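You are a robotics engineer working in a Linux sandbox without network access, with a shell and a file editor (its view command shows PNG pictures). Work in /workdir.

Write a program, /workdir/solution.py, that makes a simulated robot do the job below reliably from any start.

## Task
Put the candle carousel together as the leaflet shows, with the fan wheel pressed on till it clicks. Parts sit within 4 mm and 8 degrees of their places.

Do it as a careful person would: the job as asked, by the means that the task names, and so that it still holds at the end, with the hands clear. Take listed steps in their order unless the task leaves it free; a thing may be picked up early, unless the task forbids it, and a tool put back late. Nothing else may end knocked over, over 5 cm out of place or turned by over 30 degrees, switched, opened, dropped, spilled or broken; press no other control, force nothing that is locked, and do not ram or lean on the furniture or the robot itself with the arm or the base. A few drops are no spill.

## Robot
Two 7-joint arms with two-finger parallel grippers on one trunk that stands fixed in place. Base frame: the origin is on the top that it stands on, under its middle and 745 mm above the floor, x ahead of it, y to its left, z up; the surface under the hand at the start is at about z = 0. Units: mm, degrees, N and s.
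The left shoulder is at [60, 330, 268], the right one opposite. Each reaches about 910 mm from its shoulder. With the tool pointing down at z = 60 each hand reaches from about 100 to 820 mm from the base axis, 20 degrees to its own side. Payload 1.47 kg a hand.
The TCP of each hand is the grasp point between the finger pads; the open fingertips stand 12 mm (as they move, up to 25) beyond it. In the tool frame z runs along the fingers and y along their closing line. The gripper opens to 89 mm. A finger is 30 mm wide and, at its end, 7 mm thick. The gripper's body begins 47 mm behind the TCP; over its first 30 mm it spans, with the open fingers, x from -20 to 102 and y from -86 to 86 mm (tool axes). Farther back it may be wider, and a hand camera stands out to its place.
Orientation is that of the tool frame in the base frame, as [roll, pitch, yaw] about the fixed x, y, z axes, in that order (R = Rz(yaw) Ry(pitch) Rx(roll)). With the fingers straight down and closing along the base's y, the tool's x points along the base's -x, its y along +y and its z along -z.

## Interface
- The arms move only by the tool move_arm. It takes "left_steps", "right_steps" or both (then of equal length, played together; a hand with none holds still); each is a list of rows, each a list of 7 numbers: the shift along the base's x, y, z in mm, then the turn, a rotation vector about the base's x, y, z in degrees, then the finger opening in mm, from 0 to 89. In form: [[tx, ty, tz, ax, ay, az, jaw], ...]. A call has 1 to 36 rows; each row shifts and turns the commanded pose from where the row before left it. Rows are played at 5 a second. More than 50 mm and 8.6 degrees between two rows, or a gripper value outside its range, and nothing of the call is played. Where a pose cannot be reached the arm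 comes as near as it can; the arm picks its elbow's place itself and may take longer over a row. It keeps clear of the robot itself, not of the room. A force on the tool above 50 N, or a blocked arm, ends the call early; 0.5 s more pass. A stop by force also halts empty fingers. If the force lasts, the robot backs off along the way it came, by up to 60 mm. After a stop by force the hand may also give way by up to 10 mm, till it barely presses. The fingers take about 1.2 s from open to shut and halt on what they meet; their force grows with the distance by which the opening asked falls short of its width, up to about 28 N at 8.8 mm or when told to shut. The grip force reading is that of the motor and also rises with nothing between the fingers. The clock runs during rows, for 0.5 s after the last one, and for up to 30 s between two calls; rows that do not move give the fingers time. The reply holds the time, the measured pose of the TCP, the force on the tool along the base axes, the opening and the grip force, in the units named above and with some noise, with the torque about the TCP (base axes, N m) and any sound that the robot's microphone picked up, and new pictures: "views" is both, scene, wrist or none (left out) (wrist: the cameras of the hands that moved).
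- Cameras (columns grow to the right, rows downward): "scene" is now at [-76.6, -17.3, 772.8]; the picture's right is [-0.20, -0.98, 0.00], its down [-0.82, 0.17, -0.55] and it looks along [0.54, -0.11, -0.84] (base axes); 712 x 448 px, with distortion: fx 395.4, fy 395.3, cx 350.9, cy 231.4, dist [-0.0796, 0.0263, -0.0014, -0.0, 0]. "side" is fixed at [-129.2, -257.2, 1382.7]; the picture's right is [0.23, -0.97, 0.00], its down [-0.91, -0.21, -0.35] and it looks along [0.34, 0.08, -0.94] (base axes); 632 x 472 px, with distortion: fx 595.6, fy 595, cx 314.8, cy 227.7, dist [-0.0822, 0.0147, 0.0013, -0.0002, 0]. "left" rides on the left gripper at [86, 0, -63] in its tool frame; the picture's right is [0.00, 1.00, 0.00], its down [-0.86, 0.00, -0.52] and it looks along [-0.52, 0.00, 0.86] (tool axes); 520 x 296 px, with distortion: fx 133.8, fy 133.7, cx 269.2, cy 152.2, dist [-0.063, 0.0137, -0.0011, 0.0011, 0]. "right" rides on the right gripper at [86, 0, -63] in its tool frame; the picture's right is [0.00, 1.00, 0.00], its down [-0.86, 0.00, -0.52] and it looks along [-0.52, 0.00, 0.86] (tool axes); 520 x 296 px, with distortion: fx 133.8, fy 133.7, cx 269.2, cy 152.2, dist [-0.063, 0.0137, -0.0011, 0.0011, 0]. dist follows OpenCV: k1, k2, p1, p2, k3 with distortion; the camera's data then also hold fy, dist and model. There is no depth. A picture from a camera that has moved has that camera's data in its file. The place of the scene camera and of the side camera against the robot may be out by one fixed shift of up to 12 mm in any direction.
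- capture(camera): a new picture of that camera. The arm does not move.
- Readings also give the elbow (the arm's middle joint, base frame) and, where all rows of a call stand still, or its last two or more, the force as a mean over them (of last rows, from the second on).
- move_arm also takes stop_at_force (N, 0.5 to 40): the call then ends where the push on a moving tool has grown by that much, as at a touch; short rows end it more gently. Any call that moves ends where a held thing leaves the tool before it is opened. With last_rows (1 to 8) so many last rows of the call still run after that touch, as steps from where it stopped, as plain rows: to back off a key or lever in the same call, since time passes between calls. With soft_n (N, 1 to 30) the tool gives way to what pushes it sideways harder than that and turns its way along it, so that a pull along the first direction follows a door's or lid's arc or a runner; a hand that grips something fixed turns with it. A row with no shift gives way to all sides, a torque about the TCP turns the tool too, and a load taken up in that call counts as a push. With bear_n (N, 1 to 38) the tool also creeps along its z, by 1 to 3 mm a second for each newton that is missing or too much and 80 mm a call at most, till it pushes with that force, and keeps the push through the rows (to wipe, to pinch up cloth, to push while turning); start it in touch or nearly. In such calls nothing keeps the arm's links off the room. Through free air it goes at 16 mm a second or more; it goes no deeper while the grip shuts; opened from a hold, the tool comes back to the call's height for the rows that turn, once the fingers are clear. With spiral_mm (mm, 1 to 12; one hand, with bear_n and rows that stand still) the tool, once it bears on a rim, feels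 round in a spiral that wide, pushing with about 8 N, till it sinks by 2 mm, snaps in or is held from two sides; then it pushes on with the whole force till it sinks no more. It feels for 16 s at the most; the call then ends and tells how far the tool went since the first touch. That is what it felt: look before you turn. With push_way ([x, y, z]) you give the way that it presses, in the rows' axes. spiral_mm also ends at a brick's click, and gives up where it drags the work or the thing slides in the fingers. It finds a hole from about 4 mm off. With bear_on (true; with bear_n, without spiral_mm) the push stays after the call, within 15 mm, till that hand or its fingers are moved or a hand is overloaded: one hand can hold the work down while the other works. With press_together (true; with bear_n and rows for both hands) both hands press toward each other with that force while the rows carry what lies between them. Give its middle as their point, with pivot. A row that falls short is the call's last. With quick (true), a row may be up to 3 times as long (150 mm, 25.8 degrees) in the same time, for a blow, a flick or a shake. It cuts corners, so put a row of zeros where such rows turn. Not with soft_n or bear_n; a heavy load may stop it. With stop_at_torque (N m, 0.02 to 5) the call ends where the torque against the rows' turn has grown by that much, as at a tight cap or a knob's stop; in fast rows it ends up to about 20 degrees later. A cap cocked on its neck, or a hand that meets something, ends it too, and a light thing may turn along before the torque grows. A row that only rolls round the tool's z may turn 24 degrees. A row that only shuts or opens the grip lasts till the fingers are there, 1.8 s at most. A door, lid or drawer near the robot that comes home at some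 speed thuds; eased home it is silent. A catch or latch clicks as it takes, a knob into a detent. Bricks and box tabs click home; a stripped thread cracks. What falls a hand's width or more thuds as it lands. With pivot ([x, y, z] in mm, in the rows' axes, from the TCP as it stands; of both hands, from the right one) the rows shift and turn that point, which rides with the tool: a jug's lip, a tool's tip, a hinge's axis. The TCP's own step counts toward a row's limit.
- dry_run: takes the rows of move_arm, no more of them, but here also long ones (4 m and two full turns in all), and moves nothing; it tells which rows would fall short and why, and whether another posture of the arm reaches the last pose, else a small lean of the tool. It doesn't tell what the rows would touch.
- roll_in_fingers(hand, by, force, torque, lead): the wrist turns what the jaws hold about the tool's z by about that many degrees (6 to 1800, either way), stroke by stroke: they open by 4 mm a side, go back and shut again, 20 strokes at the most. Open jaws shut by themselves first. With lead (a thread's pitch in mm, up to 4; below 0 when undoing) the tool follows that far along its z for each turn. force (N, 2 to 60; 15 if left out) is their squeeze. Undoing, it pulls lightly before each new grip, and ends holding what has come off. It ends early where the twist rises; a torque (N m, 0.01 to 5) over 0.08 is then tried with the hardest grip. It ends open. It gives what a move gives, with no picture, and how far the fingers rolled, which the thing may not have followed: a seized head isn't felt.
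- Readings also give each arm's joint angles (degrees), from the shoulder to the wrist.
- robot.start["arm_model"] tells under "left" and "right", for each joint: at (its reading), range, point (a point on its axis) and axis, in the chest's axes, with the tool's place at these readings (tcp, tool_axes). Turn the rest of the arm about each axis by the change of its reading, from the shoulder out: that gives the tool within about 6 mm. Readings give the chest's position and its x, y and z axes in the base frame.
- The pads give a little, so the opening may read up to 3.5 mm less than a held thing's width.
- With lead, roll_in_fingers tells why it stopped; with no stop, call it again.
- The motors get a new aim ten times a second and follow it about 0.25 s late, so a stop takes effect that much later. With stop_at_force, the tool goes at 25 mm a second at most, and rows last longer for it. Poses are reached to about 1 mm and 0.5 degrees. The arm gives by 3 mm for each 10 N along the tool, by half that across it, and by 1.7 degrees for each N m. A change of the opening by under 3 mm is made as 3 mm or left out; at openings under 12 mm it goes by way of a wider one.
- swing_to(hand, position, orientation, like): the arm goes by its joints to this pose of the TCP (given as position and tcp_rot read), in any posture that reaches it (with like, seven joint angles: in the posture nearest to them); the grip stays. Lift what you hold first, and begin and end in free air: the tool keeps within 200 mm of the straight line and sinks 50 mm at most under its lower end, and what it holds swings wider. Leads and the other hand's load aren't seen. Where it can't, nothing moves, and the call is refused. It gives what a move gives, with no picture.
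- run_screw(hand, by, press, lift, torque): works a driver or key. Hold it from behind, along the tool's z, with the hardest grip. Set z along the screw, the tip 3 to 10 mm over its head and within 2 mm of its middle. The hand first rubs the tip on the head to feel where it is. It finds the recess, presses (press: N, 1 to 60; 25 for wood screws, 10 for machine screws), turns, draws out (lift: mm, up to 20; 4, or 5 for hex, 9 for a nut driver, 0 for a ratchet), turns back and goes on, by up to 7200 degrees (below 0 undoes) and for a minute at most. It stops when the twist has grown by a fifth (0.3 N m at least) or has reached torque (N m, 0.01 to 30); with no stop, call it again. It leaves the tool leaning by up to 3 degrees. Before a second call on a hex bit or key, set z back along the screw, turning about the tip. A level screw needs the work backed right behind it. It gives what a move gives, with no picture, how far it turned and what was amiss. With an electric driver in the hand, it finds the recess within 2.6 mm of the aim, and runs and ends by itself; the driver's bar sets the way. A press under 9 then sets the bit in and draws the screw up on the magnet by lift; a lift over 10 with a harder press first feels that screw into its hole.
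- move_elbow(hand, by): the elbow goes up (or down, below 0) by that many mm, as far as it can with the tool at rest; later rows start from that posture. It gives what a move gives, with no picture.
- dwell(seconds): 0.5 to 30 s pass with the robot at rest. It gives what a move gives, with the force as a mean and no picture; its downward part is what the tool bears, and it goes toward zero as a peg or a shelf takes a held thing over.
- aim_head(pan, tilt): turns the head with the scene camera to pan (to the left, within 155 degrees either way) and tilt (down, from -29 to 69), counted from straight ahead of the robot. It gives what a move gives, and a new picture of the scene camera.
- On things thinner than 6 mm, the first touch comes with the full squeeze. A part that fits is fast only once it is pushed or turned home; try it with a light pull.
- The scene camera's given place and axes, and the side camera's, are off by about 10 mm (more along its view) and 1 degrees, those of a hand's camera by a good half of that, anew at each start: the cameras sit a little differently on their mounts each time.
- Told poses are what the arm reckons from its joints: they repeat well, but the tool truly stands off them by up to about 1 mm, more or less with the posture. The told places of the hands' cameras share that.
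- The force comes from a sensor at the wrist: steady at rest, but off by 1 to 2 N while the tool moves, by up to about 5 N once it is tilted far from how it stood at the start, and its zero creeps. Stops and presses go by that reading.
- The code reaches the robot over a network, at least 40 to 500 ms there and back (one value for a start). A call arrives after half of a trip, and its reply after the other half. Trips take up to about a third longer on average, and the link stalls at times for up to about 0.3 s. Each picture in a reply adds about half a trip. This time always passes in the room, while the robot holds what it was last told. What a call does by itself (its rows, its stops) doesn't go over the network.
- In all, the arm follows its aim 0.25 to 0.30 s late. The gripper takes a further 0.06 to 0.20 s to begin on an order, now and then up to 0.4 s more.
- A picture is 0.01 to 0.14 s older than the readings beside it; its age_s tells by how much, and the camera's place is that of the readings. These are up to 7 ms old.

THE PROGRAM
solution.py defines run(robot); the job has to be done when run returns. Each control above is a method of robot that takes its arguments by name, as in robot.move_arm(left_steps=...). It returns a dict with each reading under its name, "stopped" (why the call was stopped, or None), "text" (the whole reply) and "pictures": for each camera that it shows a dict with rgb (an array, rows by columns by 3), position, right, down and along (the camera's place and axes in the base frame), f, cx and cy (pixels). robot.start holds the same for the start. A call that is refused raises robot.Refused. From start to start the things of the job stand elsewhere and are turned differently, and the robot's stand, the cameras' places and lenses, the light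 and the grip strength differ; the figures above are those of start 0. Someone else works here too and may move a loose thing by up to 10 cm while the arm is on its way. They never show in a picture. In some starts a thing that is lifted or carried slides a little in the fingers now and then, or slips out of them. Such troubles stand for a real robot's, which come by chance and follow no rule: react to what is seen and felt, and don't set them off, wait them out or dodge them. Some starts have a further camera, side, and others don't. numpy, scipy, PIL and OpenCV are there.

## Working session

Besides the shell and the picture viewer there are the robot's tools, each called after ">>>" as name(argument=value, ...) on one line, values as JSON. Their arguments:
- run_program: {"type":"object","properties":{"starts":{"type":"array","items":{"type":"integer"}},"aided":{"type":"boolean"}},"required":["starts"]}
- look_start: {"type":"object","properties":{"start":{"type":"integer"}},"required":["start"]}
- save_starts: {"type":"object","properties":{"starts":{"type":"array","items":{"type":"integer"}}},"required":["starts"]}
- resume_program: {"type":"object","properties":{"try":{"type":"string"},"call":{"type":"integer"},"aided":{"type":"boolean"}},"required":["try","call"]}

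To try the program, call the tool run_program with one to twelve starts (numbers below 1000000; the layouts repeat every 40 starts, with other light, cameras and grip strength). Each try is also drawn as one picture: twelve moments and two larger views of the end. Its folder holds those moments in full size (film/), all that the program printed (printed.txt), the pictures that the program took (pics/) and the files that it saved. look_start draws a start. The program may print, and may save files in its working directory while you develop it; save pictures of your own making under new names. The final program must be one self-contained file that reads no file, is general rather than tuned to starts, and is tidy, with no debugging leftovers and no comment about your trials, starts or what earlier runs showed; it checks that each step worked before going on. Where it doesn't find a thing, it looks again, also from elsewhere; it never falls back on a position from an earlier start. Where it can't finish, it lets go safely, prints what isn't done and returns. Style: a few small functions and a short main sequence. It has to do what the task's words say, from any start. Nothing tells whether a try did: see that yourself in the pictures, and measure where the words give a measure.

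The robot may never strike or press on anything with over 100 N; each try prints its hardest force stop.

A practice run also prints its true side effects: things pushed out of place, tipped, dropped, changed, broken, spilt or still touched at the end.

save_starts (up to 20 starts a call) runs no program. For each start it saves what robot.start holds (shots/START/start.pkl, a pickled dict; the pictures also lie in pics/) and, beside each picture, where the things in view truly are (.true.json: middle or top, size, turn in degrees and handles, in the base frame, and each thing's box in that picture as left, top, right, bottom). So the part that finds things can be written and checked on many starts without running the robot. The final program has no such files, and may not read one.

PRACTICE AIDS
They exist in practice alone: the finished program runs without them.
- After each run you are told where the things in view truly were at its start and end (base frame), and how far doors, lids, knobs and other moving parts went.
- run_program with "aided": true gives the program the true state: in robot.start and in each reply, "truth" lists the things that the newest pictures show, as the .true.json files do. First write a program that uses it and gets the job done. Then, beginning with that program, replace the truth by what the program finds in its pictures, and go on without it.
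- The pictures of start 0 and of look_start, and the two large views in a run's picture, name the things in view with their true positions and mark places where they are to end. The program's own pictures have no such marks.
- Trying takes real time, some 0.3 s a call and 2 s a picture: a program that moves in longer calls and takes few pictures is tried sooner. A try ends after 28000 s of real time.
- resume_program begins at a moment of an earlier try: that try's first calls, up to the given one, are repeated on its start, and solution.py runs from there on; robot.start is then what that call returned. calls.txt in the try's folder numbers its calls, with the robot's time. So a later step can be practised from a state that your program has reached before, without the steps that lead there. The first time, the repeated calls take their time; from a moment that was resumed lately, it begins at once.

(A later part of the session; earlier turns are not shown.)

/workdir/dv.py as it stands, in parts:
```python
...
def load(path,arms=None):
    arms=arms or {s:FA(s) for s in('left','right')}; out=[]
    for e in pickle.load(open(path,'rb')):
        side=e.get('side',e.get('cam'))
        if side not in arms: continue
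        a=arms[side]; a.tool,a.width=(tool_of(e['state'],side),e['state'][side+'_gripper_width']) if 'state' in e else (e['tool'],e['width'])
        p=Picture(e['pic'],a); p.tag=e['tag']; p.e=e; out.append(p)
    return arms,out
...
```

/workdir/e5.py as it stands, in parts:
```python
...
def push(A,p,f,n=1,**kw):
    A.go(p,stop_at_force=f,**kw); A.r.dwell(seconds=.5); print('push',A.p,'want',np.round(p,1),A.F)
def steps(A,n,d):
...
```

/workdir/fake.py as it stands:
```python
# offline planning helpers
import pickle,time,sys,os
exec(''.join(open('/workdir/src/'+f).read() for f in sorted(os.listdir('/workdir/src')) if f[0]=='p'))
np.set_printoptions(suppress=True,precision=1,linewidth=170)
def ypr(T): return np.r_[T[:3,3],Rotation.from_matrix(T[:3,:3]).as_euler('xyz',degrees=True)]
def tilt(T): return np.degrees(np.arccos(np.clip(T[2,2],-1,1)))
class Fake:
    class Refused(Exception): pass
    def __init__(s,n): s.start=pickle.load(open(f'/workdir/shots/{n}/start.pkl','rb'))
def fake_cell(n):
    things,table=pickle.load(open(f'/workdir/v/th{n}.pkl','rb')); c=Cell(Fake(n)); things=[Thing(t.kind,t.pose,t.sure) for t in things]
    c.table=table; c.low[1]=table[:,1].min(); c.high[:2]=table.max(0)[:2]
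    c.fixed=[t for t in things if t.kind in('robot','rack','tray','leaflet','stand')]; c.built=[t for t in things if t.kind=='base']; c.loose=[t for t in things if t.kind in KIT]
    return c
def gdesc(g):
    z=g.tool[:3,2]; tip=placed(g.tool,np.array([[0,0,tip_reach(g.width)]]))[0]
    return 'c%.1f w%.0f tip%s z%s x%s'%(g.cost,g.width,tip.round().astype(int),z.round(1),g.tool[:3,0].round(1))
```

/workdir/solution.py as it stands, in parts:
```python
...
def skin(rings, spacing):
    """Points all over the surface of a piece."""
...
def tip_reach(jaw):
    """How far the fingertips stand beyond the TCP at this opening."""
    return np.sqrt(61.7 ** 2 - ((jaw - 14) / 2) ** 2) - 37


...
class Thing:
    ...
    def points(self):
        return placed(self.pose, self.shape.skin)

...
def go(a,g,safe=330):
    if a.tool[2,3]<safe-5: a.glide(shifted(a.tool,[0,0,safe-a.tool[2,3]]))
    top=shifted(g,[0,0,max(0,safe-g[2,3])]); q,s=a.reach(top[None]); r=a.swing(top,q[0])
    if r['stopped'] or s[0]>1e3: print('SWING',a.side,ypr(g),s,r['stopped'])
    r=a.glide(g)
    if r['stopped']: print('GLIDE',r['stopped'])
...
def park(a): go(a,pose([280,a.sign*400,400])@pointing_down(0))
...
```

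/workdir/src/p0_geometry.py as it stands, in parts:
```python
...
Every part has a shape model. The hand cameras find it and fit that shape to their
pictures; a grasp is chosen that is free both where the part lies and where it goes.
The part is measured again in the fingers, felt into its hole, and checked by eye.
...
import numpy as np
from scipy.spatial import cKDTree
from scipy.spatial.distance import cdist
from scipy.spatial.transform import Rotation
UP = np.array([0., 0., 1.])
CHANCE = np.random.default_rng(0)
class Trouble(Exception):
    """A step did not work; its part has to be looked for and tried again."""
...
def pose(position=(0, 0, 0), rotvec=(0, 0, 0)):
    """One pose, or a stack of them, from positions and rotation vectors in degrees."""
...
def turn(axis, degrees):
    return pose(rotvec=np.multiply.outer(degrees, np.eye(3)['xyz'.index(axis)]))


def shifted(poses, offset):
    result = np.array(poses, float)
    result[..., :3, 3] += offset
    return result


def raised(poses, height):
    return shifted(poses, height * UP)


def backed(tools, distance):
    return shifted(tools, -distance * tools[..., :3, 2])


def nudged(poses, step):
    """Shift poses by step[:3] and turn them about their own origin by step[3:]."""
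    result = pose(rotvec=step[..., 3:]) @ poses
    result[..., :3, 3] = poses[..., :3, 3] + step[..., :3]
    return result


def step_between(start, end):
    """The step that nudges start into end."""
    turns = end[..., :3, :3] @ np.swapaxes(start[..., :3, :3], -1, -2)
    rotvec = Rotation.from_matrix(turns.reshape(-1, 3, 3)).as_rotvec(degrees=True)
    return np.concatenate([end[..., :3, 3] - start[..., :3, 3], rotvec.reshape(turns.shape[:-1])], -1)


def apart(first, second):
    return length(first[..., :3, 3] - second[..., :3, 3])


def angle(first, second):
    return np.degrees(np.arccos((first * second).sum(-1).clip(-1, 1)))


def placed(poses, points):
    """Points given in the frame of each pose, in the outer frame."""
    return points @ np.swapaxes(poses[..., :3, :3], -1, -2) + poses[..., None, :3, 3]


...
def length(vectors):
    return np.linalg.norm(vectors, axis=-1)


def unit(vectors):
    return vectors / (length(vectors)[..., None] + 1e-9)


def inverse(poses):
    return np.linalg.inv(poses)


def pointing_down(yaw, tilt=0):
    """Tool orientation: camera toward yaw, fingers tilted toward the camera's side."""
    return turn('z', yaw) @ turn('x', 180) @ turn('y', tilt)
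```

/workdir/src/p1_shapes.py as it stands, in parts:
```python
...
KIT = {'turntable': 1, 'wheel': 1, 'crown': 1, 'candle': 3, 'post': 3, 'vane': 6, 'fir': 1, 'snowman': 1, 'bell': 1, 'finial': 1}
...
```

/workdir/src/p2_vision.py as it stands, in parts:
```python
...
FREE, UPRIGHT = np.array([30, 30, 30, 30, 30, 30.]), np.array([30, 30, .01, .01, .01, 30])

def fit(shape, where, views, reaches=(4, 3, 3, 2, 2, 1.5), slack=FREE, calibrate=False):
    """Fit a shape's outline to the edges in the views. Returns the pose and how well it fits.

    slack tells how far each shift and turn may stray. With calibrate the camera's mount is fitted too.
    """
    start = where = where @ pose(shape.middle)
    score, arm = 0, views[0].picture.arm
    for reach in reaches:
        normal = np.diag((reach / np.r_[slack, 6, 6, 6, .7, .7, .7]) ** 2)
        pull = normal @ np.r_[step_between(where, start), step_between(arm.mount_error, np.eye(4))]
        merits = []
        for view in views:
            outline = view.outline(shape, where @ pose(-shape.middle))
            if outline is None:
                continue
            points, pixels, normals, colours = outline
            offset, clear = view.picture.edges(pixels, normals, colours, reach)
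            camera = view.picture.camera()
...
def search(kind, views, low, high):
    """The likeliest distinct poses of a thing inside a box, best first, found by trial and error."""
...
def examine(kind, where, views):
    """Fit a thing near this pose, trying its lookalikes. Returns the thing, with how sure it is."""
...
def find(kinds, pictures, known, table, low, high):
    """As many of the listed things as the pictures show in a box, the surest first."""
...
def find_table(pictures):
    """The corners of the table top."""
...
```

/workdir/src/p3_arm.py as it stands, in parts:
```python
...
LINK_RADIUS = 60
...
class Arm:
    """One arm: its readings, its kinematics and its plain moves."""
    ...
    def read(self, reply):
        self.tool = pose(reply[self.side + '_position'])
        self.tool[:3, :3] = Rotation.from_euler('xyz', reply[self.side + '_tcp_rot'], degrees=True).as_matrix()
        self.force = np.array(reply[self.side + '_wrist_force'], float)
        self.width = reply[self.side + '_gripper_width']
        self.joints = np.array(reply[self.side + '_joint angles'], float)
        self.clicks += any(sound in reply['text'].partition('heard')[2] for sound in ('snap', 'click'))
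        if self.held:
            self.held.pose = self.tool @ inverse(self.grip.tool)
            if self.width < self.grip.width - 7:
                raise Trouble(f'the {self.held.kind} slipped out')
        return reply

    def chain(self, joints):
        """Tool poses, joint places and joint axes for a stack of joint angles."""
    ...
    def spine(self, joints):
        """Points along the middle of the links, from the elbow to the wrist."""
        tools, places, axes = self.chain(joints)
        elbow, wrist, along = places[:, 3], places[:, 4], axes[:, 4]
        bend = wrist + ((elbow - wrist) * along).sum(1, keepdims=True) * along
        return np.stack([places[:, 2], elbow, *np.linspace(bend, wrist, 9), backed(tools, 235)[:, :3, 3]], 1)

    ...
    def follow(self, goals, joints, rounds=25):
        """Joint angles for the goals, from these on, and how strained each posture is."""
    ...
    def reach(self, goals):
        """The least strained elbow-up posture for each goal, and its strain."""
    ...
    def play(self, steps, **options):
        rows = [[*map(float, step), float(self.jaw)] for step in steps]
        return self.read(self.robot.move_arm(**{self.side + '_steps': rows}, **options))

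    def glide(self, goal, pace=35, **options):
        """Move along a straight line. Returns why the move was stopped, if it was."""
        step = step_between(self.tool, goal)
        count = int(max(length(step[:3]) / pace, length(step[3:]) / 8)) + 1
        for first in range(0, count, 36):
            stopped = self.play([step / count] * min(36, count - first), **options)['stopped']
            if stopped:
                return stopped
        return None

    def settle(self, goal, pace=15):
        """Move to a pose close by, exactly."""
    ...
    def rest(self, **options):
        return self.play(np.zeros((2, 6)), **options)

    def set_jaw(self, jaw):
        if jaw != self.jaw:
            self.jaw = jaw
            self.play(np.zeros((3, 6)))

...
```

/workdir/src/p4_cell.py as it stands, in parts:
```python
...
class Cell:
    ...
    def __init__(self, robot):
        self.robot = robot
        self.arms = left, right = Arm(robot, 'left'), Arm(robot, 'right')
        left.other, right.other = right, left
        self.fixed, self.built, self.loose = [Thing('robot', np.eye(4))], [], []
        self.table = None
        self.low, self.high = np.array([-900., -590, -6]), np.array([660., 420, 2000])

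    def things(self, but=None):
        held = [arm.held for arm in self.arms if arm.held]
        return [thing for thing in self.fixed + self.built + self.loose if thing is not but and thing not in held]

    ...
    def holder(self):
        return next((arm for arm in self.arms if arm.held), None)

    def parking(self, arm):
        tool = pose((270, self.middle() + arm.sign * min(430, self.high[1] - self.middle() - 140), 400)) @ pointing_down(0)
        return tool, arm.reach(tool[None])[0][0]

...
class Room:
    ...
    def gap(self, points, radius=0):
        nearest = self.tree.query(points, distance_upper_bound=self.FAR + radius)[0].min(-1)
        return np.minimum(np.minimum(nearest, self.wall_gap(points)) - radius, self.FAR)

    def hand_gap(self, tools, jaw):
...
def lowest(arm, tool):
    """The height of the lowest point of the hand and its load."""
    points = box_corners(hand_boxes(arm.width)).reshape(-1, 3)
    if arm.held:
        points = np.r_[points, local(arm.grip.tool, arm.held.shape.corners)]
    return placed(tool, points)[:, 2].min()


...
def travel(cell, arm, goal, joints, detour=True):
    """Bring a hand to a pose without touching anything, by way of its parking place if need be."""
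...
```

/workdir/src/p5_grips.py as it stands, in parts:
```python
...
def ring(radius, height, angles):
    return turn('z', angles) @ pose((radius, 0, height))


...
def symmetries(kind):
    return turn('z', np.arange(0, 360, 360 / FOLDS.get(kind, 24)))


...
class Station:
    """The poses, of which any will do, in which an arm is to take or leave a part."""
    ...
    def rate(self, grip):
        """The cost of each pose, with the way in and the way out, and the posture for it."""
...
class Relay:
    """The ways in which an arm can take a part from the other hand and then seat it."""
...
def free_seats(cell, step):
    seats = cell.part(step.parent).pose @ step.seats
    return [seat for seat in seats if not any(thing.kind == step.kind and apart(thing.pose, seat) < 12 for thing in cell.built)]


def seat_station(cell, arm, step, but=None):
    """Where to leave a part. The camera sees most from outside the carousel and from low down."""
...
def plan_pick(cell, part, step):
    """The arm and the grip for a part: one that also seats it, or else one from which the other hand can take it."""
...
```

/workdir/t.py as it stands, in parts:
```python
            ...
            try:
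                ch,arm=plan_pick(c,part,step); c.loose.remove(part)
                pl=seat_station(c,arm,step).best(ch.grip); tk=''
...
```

```bash
cd /workdir && python - <<'E'
def sub(f,a,b,n=1):
    s=open(f).read(); assert a in s,(f,a); open(f,'w').write(s.replace(a,b,n))
sub('src/p2_vision.py',"slack=FREE, calibrate=False):","slack=FREE, axes=np.eye(3), calibrate=False):")
sub('src/p2_vision.py',"slack tells how far each shift and turn may stray. With","slack tells how far each shift along the axes, and each turn about them, may stray.\n    With")
sub('src/p2_vision.py',"""        normal = np.diag((reach / np.r_[slack, 6, 6, 6, .7, .7, .7]) ** 2)
""","""        normal = frame * (reach / np.r_[slack, 6, 6, 6, .7, .7, .7]) ** 2 @ frame.T
""")
sub('src/p2_vision.py',"""    score, arm = 0, views[0].picture.arm
""","""    score, arm, frame = 0, views[0].picture.arm, block_diag(axes, axes, np.eye(6))
""")
sub('src/p0_geometry.py',"from scipy.spatial import cKDTree\n","from scipy.linalg import block_diag\nfrom scipy.spatial import cKDTree\n")
E
cat > src/p6_look.py <<'E'


# ---------------------------------------------------------------- looking

def overview(cell, jitter=0):
    """Pictures of the whole table from above."""
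    half = cell.high[1] - cell.middle()
    height = max([250] + [thing.points()[:, 2].max() + 80 for thing in cell.built])
    pictures = []
    for arm in cell.arms:
        for x, y in ((260, .1), (440, .1), (440, .42), (260, .42), (260, .74), (440, .74)):
            tool = pose((x, cell.middle() + arm.sign * y * half, height)) @ pointing_down(-90 * arm.sign)
            try:
                go(cell, arm, nudged(tool, jitter * CHANCE.uniform(-1, 1, 6) * [60, 20, 0, 0, 0, 50]))
                arm.set_jaw(89)
                pictures.append(arm.picture())
            except Trouble as trouble:
                print('A view is left out:', trouble)
    return pictures


def calibrate(cell, arm, base, pictures):
    """Find out how a hand camera truly sits, from close pictures of the base. Returns the base."""
    pictures = [picture for picture in pictures if picture.arm is arm]
    for x, y, z, yaw, tilt in ((0, 0, 105, -100, 0), (0, 0, 105, -40, 0), (0, 0, 105, 50, 0), (-40, 60, 135, -50, 25)):
        above = pose((*base.pose[:2, 3] + [x, arm.sign * y], 230)) @ pointing_down(arm.sign * yaw, tilt)
        go(cell, arm, above)
        arm.glide(raised(above, z - 230), pace=5, stop_at_force=5)
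        pictures.append(arm.picture())
        arm.glide(above)
    views = cell.views(pictures, base)
    where, _ = fit(base.shape, base.pose, views, (16, 12, 8, 6), UPRIGHT / [3, 3, 1, 1, 1, 3000], calibrate=True)
    where = examine('base', where, views).pose
    return Thing('base', *fit(base.shape, where, views, (4, 3, 3, 2, 2, 1.5, 1.5, 1.5), UPRIGHT, calibrate=True))


def find_furniture(cell, kind, pictures):
    views = cell.views(pictures)
    poses = search(kind, views, (100, cell.low[1], 0), (*cell.high[:2], 30))
    return max((examine(kind, where, views) for where in poses[:2]), key=lambda thing: thing.sure)


def find_parts(cell, pictures):
    """Find all the parts that are not yet in their places."""
    kinds = collections.Counter(KIT) - collections.Counter(thing.kind for thing in cell.built)
    low, high = (20, cell.low[1], 0), (*cell.high[:2], 140)
    cell.loose = find(kinds.elements(), pictures, cell.fixed + cell.built, cell.table, low, high)


def survey(cell):
    """Get to know the table, the cameras, the furniture and the parts."""
    for arm in cell.arms:
        arm.glide(shifted(arm.tool, (-60, 0, 360 - arm.tool[2, 3])))
    for arm in cell.arms:
        park(cell, arm)
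    for attempt in range(3):
        pictures = overview(cell, jitter=bool(attempt))
        cell.table = find_table(pictures)
        base = find_furniture(cell, 'base', pictures)
        bases = [calibrate(cell, arm, base, pictures) for arm in cell.arms]
        if min(each.sure for each in bases) > .3 and apart(bases[0].pose, bases[1].pose) < 5:
            break
    else:
        raise Trouble('the base is not found')
    cell.table = find_table(pictures)
    cell.low[1], cell.high[:2] = np.sort(cell.table[:, 1])[1], np.sort(cell.table[:, :2], 0)[2]
    cell.built.append(bases[0])
    for kind in ('rack', 'tray', 'leaflet'):
        cell.fixed.append(find_furniture(cell, kind, pictures))
    cell.fixed.append(Thing('stand', cell.fixed[-1].pose))
    find_parts(cell, pictures)


def close_ups(cell, part, count=2):
    """Pictures of a part from nearby and from different sides."""
    middle = part.middle()
    arm = cell.arms[int(middle[1] < cell.middle())]
    yaw, tilt, far = np.array(list(itertools.product(range(0, 360, 20), (-30, -10, 10), (1, 1.35, 1.9)))).T
    distance = far * (1.2 * part.shape.radius + 105)
    tools = pose(middle) @ pointing_down(yaw + CHANCE.uniform(0, 20), tilt) @ pose(np.outer(distance, (.276, 0, -.961)) - (86, 0, -63))
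    eyes = placed(tools, np.array([[86, 0, -63]]))
    spots = CHANCE.choice(part.points(), 20)
    rays = spots + unit(eyes - spots) * np.arange(12, 140, 4)[:, None, None, None]
    hidden = (cell.room(arm, part).tree.query(rays, distance_upper_bound=3)[0] < 3).any(0).mean(1)
    room = cell.room(arm)
    joints, strain = arm.reach(tools)
    cost = 3 * far + 5 * hidden + (tilt + 30) / 40 + strain / 20
    cost[np.minimum(room.hand_gap(tools, 89), room.gap(arm.spine(joints), LINK_RADIUS)) < 20] = np.inf
    sides, pictures = unit(eyes[:, 0] - middle), []
    while len(pictures) < count and np.isfinite(cost.min()):
        best = cost.argmin()
        park(cell, arm.other)
        arm.set_jaw(89)
        travel(cell, arm, tools[best], joints[best])
        pictures.append(arm.picture())
        cost = cost + 6 * (1 - angle(sides, sides[best]) / 70).clip(0)
    if not pictures:
        raise Trouble(f'there is no room to look at the {part.kind}')
    return pictures


def levelled(part, views):
    """The part set upright, if the views agree with that."""
    if angle(part.pose[:3, 2], UP) < 15:
        upright = nudged(part.pose @ pose(part.shape.middle), np.r_[0, 0, 0, np.degrees(np.cross(part.pose[:3, 2], UP))])
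        where, score = fit(part.shape, upright @ pose(-part.shape.middle), views, (2, 1.5, 1.5), (30, 30, 30, .01, .01, 30))
        if score > fit(part.shape, part.pose, views, (1.5,))[1] - .04:
            part.pose = where
    return part


def look_closer(cell, part):
    """Measure a loose part from close by, or find it round about. Returns None if it is not there."""
    for _ in range(3):
        pictures, aim = close_ups(cell, part), part.middle()
        cell.loose.remove(part)
        views = cell.views(pictures)
        part = examine(part.kind, part.pose, views)
        if part.sure < .6:
            low, high = np.maximum(aim - 140, (20, cell.low[1], 0)), np.minimum(aim + (140, 140, 80), cell.high)
            part = max([part] + find([part.kind], pictures, cell.things(), cell.table, low, high), key=lambda thing: thing.sure)
        if part.sure < .35:
            return None
        cell.loose.append(levelled(part, views))
        if length(part.middle() - aim) < 25:
            return part
    return None


def locate(cell, kind):
    """A loose part of this kind, well measured. Looks over the table again if none is where it was."""
    for attempt in range(3):
        if attempt:
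            find_parts(cell, overview(cell, jitter=1))
        for part in [thing for thing in cell.loose if thing.kind == kind]:
            part = look_closer(cell, part)
            if part:
                return part
    raise Trouble(f'no {kind} is to be seen')


def move_carousel(cell, reference, measured):
    """Shift all that is built with one of its parts, and turn what turns with that part."""
    step = step_between(reference.pose, measured)
    about = pose(reference.pose[:3, 3])
    for thing in cell.built:
        spin = step[5] * ((thing.kind in SPINNING) == (reference.kind in SPINNING))
        thing.pose = shifted(about @ turn('z', spin) @ inverse(about) @ thing.pose, step[:3] * [1, 1, 0])


def track(cell, kind, picture):
    """Measure where the carousel stands and how it is turned, by one of its parts."""
    reference = cell.part(kind)
    views = cell.views([picture], reference)
    spins = np.array([0, -10, 10, -22, 22, -45, 45] if kind in SPINNING else [0])
    fits = [fit(reference.shape, reference.pose @ turn('z', spin), views, (6, 4, 3, 2, 2, 1.5), UPRIGHT / [6, 6, 1, 1, 1, 6]) for spin in spins]
    where, score = fits[np.argmax([score for _, score in fits] - abs(spins) / 2000)]
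    if score > .25:
        move_carousel(cell, reference, where)
    elif kind != 'base':
        track(cell, 'base', picture)
    else:
        centre = reference.pose[:3, 3]
        base = examine('base', search('base', views, centre - (200, 200, 0), centre + (200, 200, 30))[0], views)
        if base.sure > .4:
            choices = base.pose @ turn('z', [0, 120, 240])
            move_carousel(cell, reference, choices[angle(choices[:, :3, 0], reference.pose[:3, 0]).argmin()])


def measure_held(cell, arm, pictures):
    """Measure how the part sits in the fingers; it may have slid or tipped. Returns how well it is seen."""
    part, views = arm.held, cell.views(pictures, arm.held)
    where, score = fit(part.shape, part.pose, views, (4, 3, 2, 2, 1.5), (2, 2, .5, .5, .5, .5))
    pad = arm.tool @ pose((0, 0, 15))
    slips = [pad @ pose(rotvec=(0, tip, 0)) @ inverse(pad) @ raised(part.pose, -slide) for tip in (0, -12, 12, -28, 28) for slide in (0, 7)]
    slid, better = max((fit(part.shape, slip, views, (5, 4, 3, 2, 2, 1.5), (4, 1, 4, 2, 8, 2), arm.tool[:3, :3]) for slip in slips), key=lambda each: each[1])
    if better > 1.15 * score + .02:
        where, score = slid, better
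    if score > .15:
        arm.hold(part, where)
    return score
E
cat > src/p7_work.py <<'E'


# ---------------------------------------------------------------- handling

def take(cell, arm, part, choice, pictures=()):
    """Shut the fingers on a part, after a last look at it."""
    grip, tool = choice.grip, choice.frame @ choice.grip.tool
    travel(cell, arm, backed(tool, grip.standoff), choice.joints)
    arm.set_jaw(grip.width + TAKING)
    views = cell.views([arm.picture(), *pictures], part)
    where, score = fit(part.shape, part.pose, views, (5, 4, 3, 2, 2, 1.5), (4, 4, 4, 4, 4, 4) if pictures else (4, 4, .3, .3, .3, 3))
    if score < .2 or length(step_between(part.pose, where)) > 10:
        raise Trouble(f'the {part.kind} is not where it was')
    tool = where @ inverse(part.pose) @ tool
    arm.settle(backed(tool, grip.standoff - 22))
    arm.glide(tool, pace=3, stop_at_force=5)
    if apart(arm.tool, tool) < 3.5:
        arm.set_jaw(0)
    if arm.jaw or not -5 < arm.width - grip.width < 5:
        width = arm.width
        arm.set_jaw(grip.width + TAKING)
        arm.glide(backed(tool, grip.standoff), pace=10)
        raise Trouble(f'the fingers missed the {part.kind}: they stood at {width:.0f} mm')
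    arm.grip = grip._replace(width=max(arm.width, grip.width - 1.5))
    arm.hold(part, tool @ inverse(grip.tool))


def let_go(arm):
    """Open the fingers and draw them off the part."""
    arm.held = None
    arm.set_jaw(arm.grip.width + LEAVING + 1)
    arm.glide(backed(arm.tool, arm.grip.standoff), pace=10)


def pick_up(cell, part, step):
    choice, arm = plan_pick(cell, part, step)
    park(cell, arm.other)
    take(cell, arm, part, choice)
    if arm.glide(raised(arm.tool, LIFT), pace=4, stop_at_force=12):
        let_go(arm)
        raise Trouble(f'the {part.kind} is stuck')


def random_frames(cell, arm, tilts, heights, count=1500):
    """Poses of a held part round about the carousel, with the tool tilted toward the other arm's side."""
    places = CHANCE.uniform((200, cell.middle() - 330, heights[0]), (480, cell.middle() + 330, heights[1]), (count, 3))
    bearing, tilt, yaw = CHANCE.uniform((-130, tilts[0], 0), (-50, tilts[1], 360), (count, 3)).T
    return pose(places) @ turn('z', arm.sign * bearing) @ turn('y', -tilt) @ pointing_down(yaw) @ inverse(arm.grip.tool)


def hand_over(cell, giver, step):
    """Pass the part to the other hand, which takes it so that it can be seated."""
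    taker, part = giver.other, giver.held
    choice = Relay(cell, taker, step).best(giver.grip)
    if choice.grip is None:
        raise Trouble(f'the other hand cannot take the {part.kind}')
    frames = random_frames(cell, giver, (20, 90), (170, 330))
    turns = choice.frame[CHANCE.choice(len(choice.frame), len(frames))]
    gives, takes = frames @ giver.grip.tool, frames @ turns @ choice.grip.tool
    near = (1 - length(frames[:, :2, 3] - cell.part('base').pose[:2, 3]) / 220).clip(0)
    shared = (2 * near + frames[:, 2, 3] / 200 + abs(frames[:, 1, 3] - cell.middle()) / 300 + (1 - taker.sign * -takes[:, 1, 2])
              + (angle(gives[:, :3, 2], -UP) / 45) ** 2 + (angle(takes[:, :3, 2], -UP) / 45) ** 2)
    best = np.argsort(shared)[:36]
    giving, postures = Station(giver, cell.room(giver), frames[best], LEAVING, LIFT).rate(giver.grip)
    taking, joints = Station(taker, cell.room(taker), (frames @ turns)[best], TAKING, LIFT).rate(choice.grip)
    costs = shared[best] + giving + taking + 9 * (cell.room(giver).gap(placed(frames[best], part.shape.skin[::5])) < 30)
    if np.isinf(costs.min()):
        raise Trouble('there is no place for the hands to meet')
    meeting = costs.argmin()
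    go(cell, giver, gives[best[meeting]], postures[meeting])
    picture = giver.picture()
    if measure_held(cell, giver, [picture]) < .15:
        raise Trouble(f'the {part.kind} is not seen in the fingers')
    take(cell, taker, part, choice._replace(frame=part.pose @ turns[best[meeting]], joints=joints[meeting]), [picture])
    let_go(giver)
    park(cell, giver)


def put_down(cell, arm):
    """Lay the held part on a free spot of the table, or let it go where it is if there is none."""
    try:
        frames = random_frames(cell, arm, (-45, 45), (0, 0))
        frames[:, 2, 3] += 2 - placed(frames, arm.held.shape.corners)[..., 2].min(1)
        room = cell.room(arm)
        frames = frames[room.tree.query(placed(frames, arm.held.shape.middle[None])[:, 0])[0] > arm.held.shape.radius + 25]
        station = Station(arm, room, frames, LEAVING, LIFT, lambda tools: placed(frames, arm.held.shape.middle[None])[:, 0, 2] / 5)
        choice = station.best(arm.grip) if len(frames) else None
        if choice and np.isfinite(choice.cost):
            go(cell, arm, raised(choice.frame @ arm.grip.tool, LIFT), choice.joints)
        arm.glide(raised(arm.tool, -lowest(arm, arm.tool) - 5), pace=2.5, stop_at_force=4)
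    finally:
        let_go(arm)


# ---------------------------------------------------------------- seating

PECKS = np.concatenate([np.zeros((2, 3)), ring(1.5, 0, range(0, 360, 60))[:, :3, 3], ring(3, 0, range(15, 360, 30))[:, :3, 3]])


def hover(cell, arm, step):
    """Bring the held part over a free seat and measure both. Returns the seat, or None if the grip will not do."""
    for _ in range(4):
        choice = seat_station(cell, arm, step, arm.held).best(arm.grip)
        if choice.cost > 9:
            return None
        go(cell, arm, raised(choice.frame @ arm.grip.tool, step.depth + HOVER), choice.joints)
        seat = sight(cell, arm, step, choice.frame)
        if length(step_between(raised(seat, step.depth + HOVER), arm.held.pose)) < 7:
            return seat
    raise Trouble(f'the {step.kind} does not come to rest over its seat')


def sight(cell, arm, step, seat):
    """Measure the held part and its seat in one picture. Returns the seat."""
    picture, parent = arm.picture(), cell.part(step.parent)
    seat = inverse(parent.pose) @ seat
    if measure_held(cell, arm, [picture]) < .15:
        raise Trouble(f'the {step.kind} is not seen in the fingers')
    track(cell, step.parent, picture)
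    return parent.pose @ seat


def lower(arm, seat):
    """Lower the held part until it rests, giving way to what guides it. Returns its height over the seat."""
    arm.rest()
    zero, height = arm.force, np.inf
    for _ in range(5):
        arm.glide(raised(arm.tool, seat[2, 3] - 6 - arm.held.pose[2, 3]), pace=1.5, stop_at_force=4)
        arm.rest()
        before, height, push = height, arm.held.pose[2, 3] - seat[2, 3], (arm.force - zero) * [1, 1, 0]
        if length(push) < 1.5 or height > before - .3:
            break
        arm.play([[*(.2 * push).clip(-1, 1)[:2], .5, 0, 0, 0]])
    return height


def insert(cell, arm, step, seat):
    """Feel the held part into its seat."""
    for count, offset in enumerate(PECKS):
        arm.settle(shifted(seat, offset + (step.depth + 3) * UP) @ arm.grip.tool)
        height = lower(arm, seat)
        if height < min(step.depth / 2, 6):
            return arm.play([[0, 0, .7, 0, 0, 0]])
        if abs(height - step.depth) < 8:
            arm.hold(arm.held, raised(arm.held.pose, step.depth - height))
        arm.glide(raised(arm.tool, step.depth + 4 - min(height, step.depth)))
        if count % 7 == 0:
            seat = sight(cell, arm, step, seat)
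    arm.glide(raised(arm.tool, HOVER))
    raise Trouble(f'the {step.kind} does not go in')


def press_wheel(cell, arm):
    """Press on the hub with shut fingers until the wheel clicks."""
    hub = backed(pose(cell.part('wheel').pose[:3, 3]) @ shifted(arm.tool, -arm.tool[:3, 3]), tip_reach(0))
    arm.set_jaw(0)
    arm.settle(raised(hub, 8))
    arm.rest()
    zero, clicks = arm.force, arm.clicks
    arm.glide(raised(hub, -5), pace=1.5, stop_at_force=4)
    for _ in range(30):
        if arm.clicks > clicks or (arm.force - zero)[2] > 38:
            break
        drift = .6 * step_between(arm.tool, hub)[:2]
        arm.play([[*drift, -1.5, 0, 0, 0], np.zeros(6), np.zeros(6)])
    arm.glide(raised(hub, 15), pace=3)
    arm.glide(raised(hub, 50))
    return arm.clicks > clicks


def is_seated(cell, part, step):
    """Count a part as built if it sits in one of its seats."""
    for seat in free_seats(cell, step):
        steps = step_between(seat @ symmetries(step.kind) @ pose(part.shape.middle), part.pose @ pose(part.shape.middle))
        if length(steps[0, :3]) < 3.5 and length(steps[:, 3:]).min() < (7 if step.kind in FOLDS else 12):
            cell.loose.remove(part)
            cell.built.append(Thing(part.kind, seat))
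            return True
    return False


def mount(cell, step):
    """One go at putting a part into its place, from wherever the last go has left things."""
    if not cell.holder():
        part = locate(cell, step.kind)
        if is_seated(cell, part, step):
            return
        pick_up(cell, part, step)
    seat = hover(cell, cell.holder(), step)
    if seat is None:
        hand_over(cell, cell.holder(), step)
        return
    arm = cell.holder()
    part = arm.held
    insert(cell, arm, step, seat)
    let_go(arm)
    part.pose, score = fit(part.shape, seat, cell.views([arm.picture()], part), slack=(3, 3, .5, 2, 2, 2))
    if score > .25 and is_seated(cell, part, step) and step.kind == 'wheel':
        press_wheel(cell, arm)


def run(robot):
    cell = Cell(robot)
    survey(cell)
    for step in STEPS:
        troubles = 0
        while free_seats(cell, step) and troubles < 6:
            try:
                mount(cell, step)
            except Trouble as trouble:
                print(trouble)
                troubles += 1
                if cell.holder():
                    put_down(cell, cell.holder())
        if free_seats(cell, step):
            print('Not done:', step.kind)
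            break
    for arm in cell.arms:
        park(cell, arm)
E
python - <<'E'
def sub(f,a,b,n=1):
    s=open(f).read(); assert a in s,(f,a); open(f,'w').write(s.replace(a,b,n))
sub('/workdir/src/p3_arm.py','''            if self.width < self.grip.width - 7:
                raise Trouble(f'the {self.held.kind} slipped out')
        return reply
''','''            if self.width < self.grip.width - 5:
                kind, self.held = self.held.kind, None
                raise Trouble(f'the {kind} slipped out')
        return reply

    def hold(self, part, where):
        """Take note that the hand holds a part, which has this pose now."""
        self.held, part.pose = part, where
        self.grip = self.grip._replace(tool=inverse(where) @ self.tool)
''')
E
cat > src/x_dev.py <<'E'


# ======== development only
import pickle, time, traceback, os
np.set_printoptions(suppress=True,precision=1,linewidth=200)
def ypr(T): return np.r_[T[:3,3],Rotation.from_matrix(T[:3,:3]).as_euler('xyz',degrees=True)]
class Dev: calls=0; pics=0; depth=0; log=None; data=None; t0=time.time(); cell=None; cpu={}
def note(*a):
    Dev.log.write('%4d %4.0f %s%s\n'%(Dev.calls,time.time()-Dev.t0,'  '*Dev.depth,' '.join(map(str,a)))); Dev.log.flush()
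def dump(*rec): pickle.dump(rec,Dev.data); Dev.data.flush()
def snap(cell):
    T=lambda L:[(t.kind,t.pose.copy(),t.sure) for t in L]
    return dict(fixed=T(cell.fixed),built=T(cell.built),loose=T(cell.loose),table=cell.table,low=cell.low.copy(),high=cell.high.copy(),
      extra={k:v for k,v in vars(cell).items() if isinstance(v,(bool,int,float))},
      arms=[dict(mount_error=a.mount_error,table_colour=a.table_colour,jaw=a.jaw,tool=a.tool,joints=a.joints,width=a.width,clicks=a.clicks,grip=a.grip and tuple(a.grip),held=cell.loose.index(a.held) if a.held in cell.loose else None) for a in cell.arms])
def restore(cell,s,live=False):
    for k in('fixed','built','loose'): setattr(cell,k,[Thing(*t) for t in s[k]])
    cell.table,cell.low,cell.high=s['table'],s['low'],s['high']; vars(cell).update(s['extra'])
    for a,d in zip(cell.arms,s['arms']):
        vars(a).update({k:v for k,v in d.items() if not(live and k in('tool','joints','width'))}); a.grip=d['grip'] and Grip(*d['grip']); a.held=None if d['held'] is None else cell.loose[d['held']]
class Proxy:
    def __init__(s,r): s.r=r; s.start=r.start; s.Refused=r.Refused
    def __getattr__(s,n):
        def f(**k):
            try: rep=getattr(s.r,n)(**k)
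            except s.r.Refused as e: Dev.calls+=1; note('REFUSED',n,e); raise
            Dev.calls+=1; Dev.last=rep
            if rep['stopped'] and not(k.get('stop_at_force') and 'left' not in rep['stopped'][5:]): note('stopped:',n,rep['stopped'][:150])
            for l in rep['text'].split('\n'):
                if 'heard' in l: note(l)
            return rep
        return f
def show(v):
    if isinstance(v,Thing): return '%s%s s%.2f'%(v.kind,ypr(v.pose),v.sure)
    if isinstance(v,Arm): return v.side[0].upper()
    if isinstance(v,Step): return v.kind
    if isinstance(v,Choice): g=v.grip; return 'cost %.1f w%.0f tip%s z%s lean %.0f'%(v.cost,g.width,placed(g.tool,np.array([[0,0,tip_reach(g.width)]]))[0],g.tool[:3,2],angle((v.frame@g.tool)[:3,2],-UP))
    if isinstance(v,np.ndarray) and v.shape==(4,4): return str(ypr(v))
    if isinstance(v,(float,np.floating)): return '%.2f'%v
    if isinstance(v,(str,bool)): return str(v)
    if isinstance(v,(list,tuple)) and len(v)<30: return ' '.join(filter(None,map(show,v)))
    return ''
def traced(name,state=False,quiet=False):
    g=globals(); f=g[name]
    def w(*a,**k):
        if state: dump('state',name,Dev.calls,Dev.pics,snap(Dev.cell))
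        t=time.process_time(); args=show(a)
        if not quiet: note(name,args); Dev.depth+=1
        try: r=f(*a,**k)
        except Trouble as e: note('!!',name,e); raise
        finally: Dev.depth-=not quiet; Dev.cpu[name]=Dev.cpu.get(name,0)+time.process_time()-t
        if quiet==1 or (not quiet and show(r)): note(name+' '+args if quiet else '','->',show(r))
        return r
    g[name]=w
_pic=Arm.picture
def picture(a):
    p=_pic(a); d=dict(Dev.last['pictures'][a.side]); rgb=d.pop('rgb'); Dev.pics+=1; p.n=Dev.pics
    dump('pic',Dev.pics,Dev.calls,a.side,d,cv2.imencode('.png',np.asarray(rgb,np.uint8))[1],snap(Dev.cell),Dev.last.get('truth')); note('picture',Dev.pics,show(a),ypr(a.tool)); return p
Arm.picture=picture
_fit=fit
def fit(shape,where,views,*a,**k):
    r=_fit(shape,where,views,*a,**k); import sys; who=sys._getframe(1).f_code.co_name
    if who in('take','mount','measure_held','calibrate','inspect','confirm'): note('fit',who,step_between(where@pose(shape.middle),r[0]@pose(shape.middle)),'%.2f'%r[1])
    return r
_hold=Arm.hold
def hold(a,part,where): note('hold',show(a),'w%.1f'%a.width,step_between(part.pose@pose(part.shape.middle),where@pose(part.shape.middle))); _hold(a,part,where)
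Arm.hold=hold
_mc=move_carousel
def move_carousel(cell,ref,m): note('carousel by',ref.kind,step_between(ref.pose,m)[[0,1,5]]); _mc(cell,ref,m)
_Cell=Cell
class Cell(_Cell):
    def __init__(s,r): super().__init__(r); Dev.cell=s
_run=run
RESUME=None
def run(robot):
    Dev.log=open('trace.txt','w'); Dev.data=open('data.pkl','wb'); Dev.t0=time.time()
    for n in('mount','pick_up','hand_over','put_down','hover'): traced(n,True)
    for n in('survey','calibrate','locate','look_closer','take','insert','press_wheel','find_parts'): traced(n)
    for n in('find_furniture','plan_pick','lower','measure_held','is_seated','find','levelled'): traced(n,quiet=1)
    for n in('travel','close_ups','track','examine'): traced(n,quiet=2)
    if RESUME:
        f=open(RESUME[0],'rb')
        while not((r:=pickle.load(f))[0]=='state' and r[2]==RESUME[1]): pass
        globals()['survey']=lambda cell: restore(cell,r[4],True); Dev.calls=RESUME[1]
    try: _run(Proxy(robot))
    except Exception: note(traceback.format_exc()); print(traceback.format_exc()[-600:])
    note('cpu',{k:round(v) for k,v in Dev.cpu.items()}); print('calls',Dev.calls,'pics',Dev.pics,'real %.0f cpu %.0f'%(time.time()-Dev.t0,time.process_time()),'built',len(Dev.cell.built)-1)
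E
cat > build.sh <<'E'
#!/bin/bash
# ./build.sh         -> development build;  ./build.sh final -> clean build;  ./build.sh RUN CALL -> development build that resumes
cd /workdir/src; cat p?_*.py > ../solution.py
[ "$1" = final ] || cat x_dev.py >> ../solution.py
[ -n "$2" ] && echo "RESUME=('/workdir/runs/$1/data.pkl',$2)" >> ../solution.py
cd ..; python -c "import solution" && python -m pyflakes solution.py 2>/dev/null | head; wc -l solution.py
E
./build.sh
```

```text
1541 solution.py
```

```bash
cd /workdir && wc -l src/*.py
```

```text
  104 src/p0_geometry.py
  177 src/p1_shapes.py
  295 src/p2_vision.py
  149 src/p3_arm.py
  142 src/p4_cell.py
  187 src/p5_grips.py
  181 src/p6_look.py
  219 src/p7_work.py
   29 src/x_collect.py
   87 src/x_dev.py
   67 src/x_phys.py
   62 src/x_phys2.py
 1699 total
```

>>> run_program(starts=[0,1], aided=true)

```text
start 0: the program ran to its end; ended at 3 s after 2 calls; force stops 0; side effects: none; picture: runs/015_start0/film.png
truly, at the start (base frame, mm): carousel base middle [324.0, -53.0, 9.0], turned -88.0 degrees; red turntable middle [470.0, 130.0, 87.0], turned -90.0 degrees; wooden fir middle [259.0, 93.0, 31.0], turned -85.0 degrees; wooden snowman middle [365.0, 319.0, 28.0], turned -110.0 degrees; wooden bell middle [254.0, 138.0, 25.0], turned -90.0 degrees; turned post middle [500.0, 225.0, 71.0], turned -90.0 degrees; red candle middle [368.0, 105.0, 41.0], turned -90.0 degrees; turned post middle [470.0, 280.0, 71.0], turned -90.0 degrees; red candle middle [368.0, 165.0, 41.0], turned -90.0 degrees; turned post middle [435.0, 225.0, 71.0], turned -90.0 degrees; red candle middle [368.0, 225.0, 41.0], turned -90.0 degrees; green crown piece middle [340.0, -242.0, 31.0], turned -29.0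 degrees; fan vane middle [397.0, -528.0, 9.0], turned -81.0 degrees; fan vane middle [340.0, -391.0, 29.0], turned 91.0 degrees; fan vane middle [384.0, -390.0, 29.0], turned 91.0 degrees; fan vane middle [608.0, -436.0, 9.0], turned -36.0 degrees
truly, at the end (base frame, mm): carousel base middle [324.0, -53.0, 9.0], turned -88.0 degrees; red turntable middle [470.0, 130.0, 87.0], turned -90.0 degrees; wooden fir middle [259.0, 93.0, 31.0], turned -85.0 degrees; wooden snowman middle [365.0, 319.0, 28.0], turned -110.0 degrees; wooden bell middle [254.0, 138.0, 25.0], turned -90.0 degrees; turned post middle [500.0, 225.0, 71.0], turned -90.0 degrees; red candle middle [368.0, 105.0, 41.0], turned -90.0 degrees; turned post middle [470.0, 280.0, 71.0], turned -90.0 degrees; red candle middle [368.0, 165.0, 41.0], turned -90.0 degrees; turned post middle [435.0, 225.0, 71.0], turned -90.0 degrees; red candle middle [368.0, 225.0, 41.0], turned -90.0 degrees; green crown piece middle [340.0, -242.0, 31.0], turned -29.0 degrees; fan vane middle [397.0, -528.0, 9.0], turned -81.0 degrees; fan vane middle [340.0, -391.0, 29.0], turned 91.0 degrees; fan vane middle [384.0, -390.0, 29.0], turned 91.0 degrees; fan vane middle [608.0, -436.0, 9.0], turned -36.0 degrees
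"solution.py", line 1439, in run
    survey(cell)
    ~~~~~~^^^^^^
  File "solution.py", line 1503, in w
    try: r=f(*a,**k)
           ~^^^^^^^^
  File "solution.py", line 1109, in survey
    park(cell, arm)
    ~~~~^^^^^^^^^^^
  File "solution.py", line 861, in park
    travel(cell, arm, tool, joints, detour=False)
    ~~~~~~^^^^^^^^^^^^^^^^^^^^^^^^^^^^^^^^^^^^^^^
  File "solution.py", line 1503, in w
    try: r=f(*a,**k)
           ~^^^^^^^^
  File "solution.py", line 853, in travel
    raise Trouble(f'no free way for the {arm.side} hand')
<run_path>.Trouble: no free way for the left hand

calls 2 pics 0 real 1 cpu 1 built -1

start 1: the program ran to its end; ended at 3 s after 2 calls; force stops 0; side effects: none; picture: runs/015_start1/film.png
truly, at the start (base frame, mm): carousel base middle [270.0, -97.0, 9.0], turned -88.0 degrees; red turntable middle [558.0, 190.0, 80.0], turned -94.0 degrees; wooden fir middle [156.0, 83.0, 10.0], turned 99.0 degrees; wooden snowman middle [463.0, -26.0, 28.0], turned -64.0 degrees; wooden bell middle [302.0, 292.0, 25.0], turned -58.0 degrees; turned post middle [450.0, 175.0, 71.0], turned -90.0 degrees; red candle middle [318.0, 55.0, 41.0], turned -90.0 degrees; turned post middle [420.0, 230.0, 71.0], turned -90.0 degrees; red candle middle [318.0, 115.0, 41.0], turned -90.0 degrees; turned post middle [385.0, 175.0, 71.0], turned -90.0 degrees; red candle middle [318.0, 175.0, 41.0], turned -90.0 degrees; green crown piece middle [297.0, -303.0, 31.0], turned -30.0 degrees; fan vane middle [175.0, -493.0, 9.0], turned -85.0 degrees; fan vane middle [294.0, -452.0, 29.0], turned 90.0 degrees; fan vane middle [338.0, -452.0, 29.0], turned 90.0 degrees; fan vane middle [582.0, -486.0, 9.0], turned 6.0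 degrees
truly, at the end (base frame, mm): carousel base middle [270.0, -97.0, 9.0], turned -88.0 degrees; red turntable middle [558.0, 190.0, 80.0], turned -94.0 degrees; wooden fir middle [156.0, 83.0, 10.0], turned 99.0 degrees; wooden snowman middle [463.0, -26.0, 28.0], turned -64.0 degrees; wooden bell middle [302.0, 292.0, 25.0], turned -58.0 degrees; turned post middle [450.0, 175.0, 71.0], turned -90.0 degrees; red candle middle [318.0, 55.0, 41.0], turned -90.0 degrees; turned post middle [420.0, 230.0, 71.0], turned -90.0 degrees; red candle middle [318.0, 115.0, 41.0], turned -90.0 degrees; turned post middle [385.0, 175.0, 71.0], turned -90.0 degrees; red candle middle [318.0, 175.0, 41.0], turned -90.0 degrees; green crown piece middle [297.0, -303.0, 31.0], turned -30.0 degrees; fan vane middle [175.0, -493.0, 9.0], turned -85.0 degrees; fan vane middle [294.0, -452.0, 29.0], turned 90.0 degrees; fan vane middle [338.0, -452.0, 29.0], turned 90.0 degrees; fan vane middle [582.0, -486.0, 9.0], turned 6.0 degrees
"solution.py", line 1439, in run
    survey(cell)
    ~~~~~~^^^^^^
  File "solution.py", line 1503, in w
    try: r=f(*a,**k)
           ~^^^^^^^^
  File "solution.py", line 1109, in survey
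    park(cell, arm)
    ~~~~^^^^^^^^^^^
  File "solution.py", line 861, in park
    travel(cell, arm, tool, joints, detour=False)
    ~~~~~~^^^^^^^^^^^^^^^^^^^^^^^^^^^^^^^^^^^^^^^
  File "solution.py", line 1503, in w
    try: r=f(*a,**k)
           ~^^^^^^^^
  File "solution.py", line 853, in travel
    raise Trouble(f'no free way for the {arm.side} hand')
<run_path>.Trouble: no free way for the left hand

calls 2 pics 0 real 1 cpu 1 built -1
```

```bash
cd /workdir && sed -i 's/np.array(\[-900., -590, -6\]), np.array(\[660., 420, 2000\])/np.array([-900., -660, -6]), np.array([670., 490, 2000])/' src/p4_cell.py && sed -i 's/(260, .1), (440, .1), (440, .42), (260, .42), (260, .74), (440, .74)/(260, .1), (440, .1), (440, .41), (260, .41), (260, .72), (440, .72)/' src/p6_look.py && cat >> fake.py <<'E'
class Kin(Fake):
    """teleporting robot"""
    def __init__(s,n):
        super().__init__(n); s.st=dict(s.start); s.arms={k:Arm(s,k) for k in('left','right')}; s.calls=0
    def put(s,side,q,w=None):
        a=s.arms[side]; T=a.chain(q[None])[0][0]; s.calls+=1
        s.st.update({side+'_position':T[:3,3],side+'_tcp_rot':Rotation.from_matrix(T[:3,:3]).as_euler('xyz',degrees=True),side+'_joint angles':q,'stopped':None})
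        if w is not None: s.st[side+'_gripper_width']=w
        a.read(s.st); return dict(s.st)
    def move_arm(s,**k):
        side='left' if 'left_steps' in k else 'right'; a=s.arms[side]; T=a.tool; q=a.joints
        for r in k[side+'_steps']: T=nudged(T,np.array(r[:6])); q=a.follow(T[None],q[None],4)[0][0]
        return s.put(side,q,r[6])
    def swing_to(s,hand,position,orientation,like): return s.put(hand,np.array(like))
E
cat > t.py <<'E'
from fake import *
Arm.picture=lambda s:None
for n in range(40):
    r=Kin(n); cell=Cell(r); t0=time.time()
    try:
        for arm in cell.arms: arm.glide(shifted(arm.tool, (-60, 0, 360 - arm.tool[2, 3])))
        for arm in cell.arms: park(cell,arm)
        p=overview(cell) if n<2 else []
        print(n,len(p),r.calls,'%.1f'%(time.time()-t0),end='; ')
    except Trouble as e:
        room=cell.room(arm,parked=False); T,q=cell.parking(arm)
        print('\n',n,e,ypr(arm.tool),ypr(arm.other.tool),room.hand_gap(np.array([arm.tool,T]),89),room.gap(arm.spine(np.array([arm.joints,q])),60),q)
E
export OMP_NUM_THREADS=1; python t.py
```

```text
A view is left out: no free way for the left hand
A view is left out: no free way for the left hand
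0 10 19 0.7; A view is left out: no free way for the left hand
A view is left out: no free way for the left hand
1 10 20 0.7; 2 0 5 0.1; 3 0 5 0.1; 4 0 4 0.0; 5 0 5 0.1; 
 6 no free way for the left hand [319.9  95.3 360.  179.9  -0.1 180. ] [ 372.6 -236.1  359.4 -180.    -0.   179.9] [35. 35.] [19.8 35. ] [ -4.2 -48.6  -0.  126.8  -0.  101.8  -4.2]
7 0 4 0.1; 8 0 5 0.1; 9 0 5 0.1; 
 10 no free way for the left hand [ 315.7  110.7  360.   180.     0.  -180. ] [ 441.2 -322.7  360.  -179.9    0.   173.9] [35. 35.] [ 6.3 35. ] [ -4.1 -48.6  -0.  126.8  -0.  101.8  -4.1]
11 0 4 0.1; 12 0 4 0.1; 
 13 no free way for the right hand [ 315.3 -328.2  360.1  179.9    0.2 -179.8] [ 270.  345.  400. -180.    0.    0.] [35. 35.] [ 7.6 35. ] [-41.4 -35.9  -0.  120.3  -0.   95.6 -41.4]
14 0 5 0.0; 15 0 5 0.1; 16 0 5 0.1; 17 0 5 0.1; 
 18 no free way for the left hand [315.1 113.  360.  179.9   0.  179.9] [ 404.6 -320.   360.  -179.9    0.   176.6] [35. 35.] [ 5.4 35. ] [ -4.1 -48.6  -0.  126.9  -0.  101.7  -4.1]
19 0 4 0.1; 20 0 4 0.1; 21 0 5 0.1; 22 0 4 0.0; 23 0 5 0.0; 24 0 5 0.0; 25 0 4 0.1; 26 0 5 0.0; 
 27 no free way for the right hand [ 397.3 -359.3  360.   179.8    0.   180. ] [ 270.  345.  400. -180.    0.    0.] [35. 35.] [35. 35.] [-41.3 -35.9  -0.  120.3  -0.   95.6 -41.3]
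28 0 5 0.1; 29 0 5 0.1; 30 0 5 0.1; 
 31 no free way for the left hand [ 317.5  104.9  360.  -180.    -0.   180. ] [ 326.1 -254.7  359.9 -180.     0.   179.9] [35. 35.] [16.2 35. ] [ -4.1 -48.6  -0.  126.9  -0.  101.8  -4.1]
32 0 6 0.1; 33 0 5 0.1; 34 0 5 0.1; 35 0 5 0.1; 36 0 4 0.1; 
 37 no free way for the right hand [ 156.4 -579.   360.  -179.9    0.1  179.9] [ 270.  345.  400. -180.    0.    0.] [-11.5  35. ] [14.2 35. ] [-41.4 -35.9  -0.  120.3  -0.   95.6 -41.4]
38 0 4 0.1; 39 0 5 0.1; 
```

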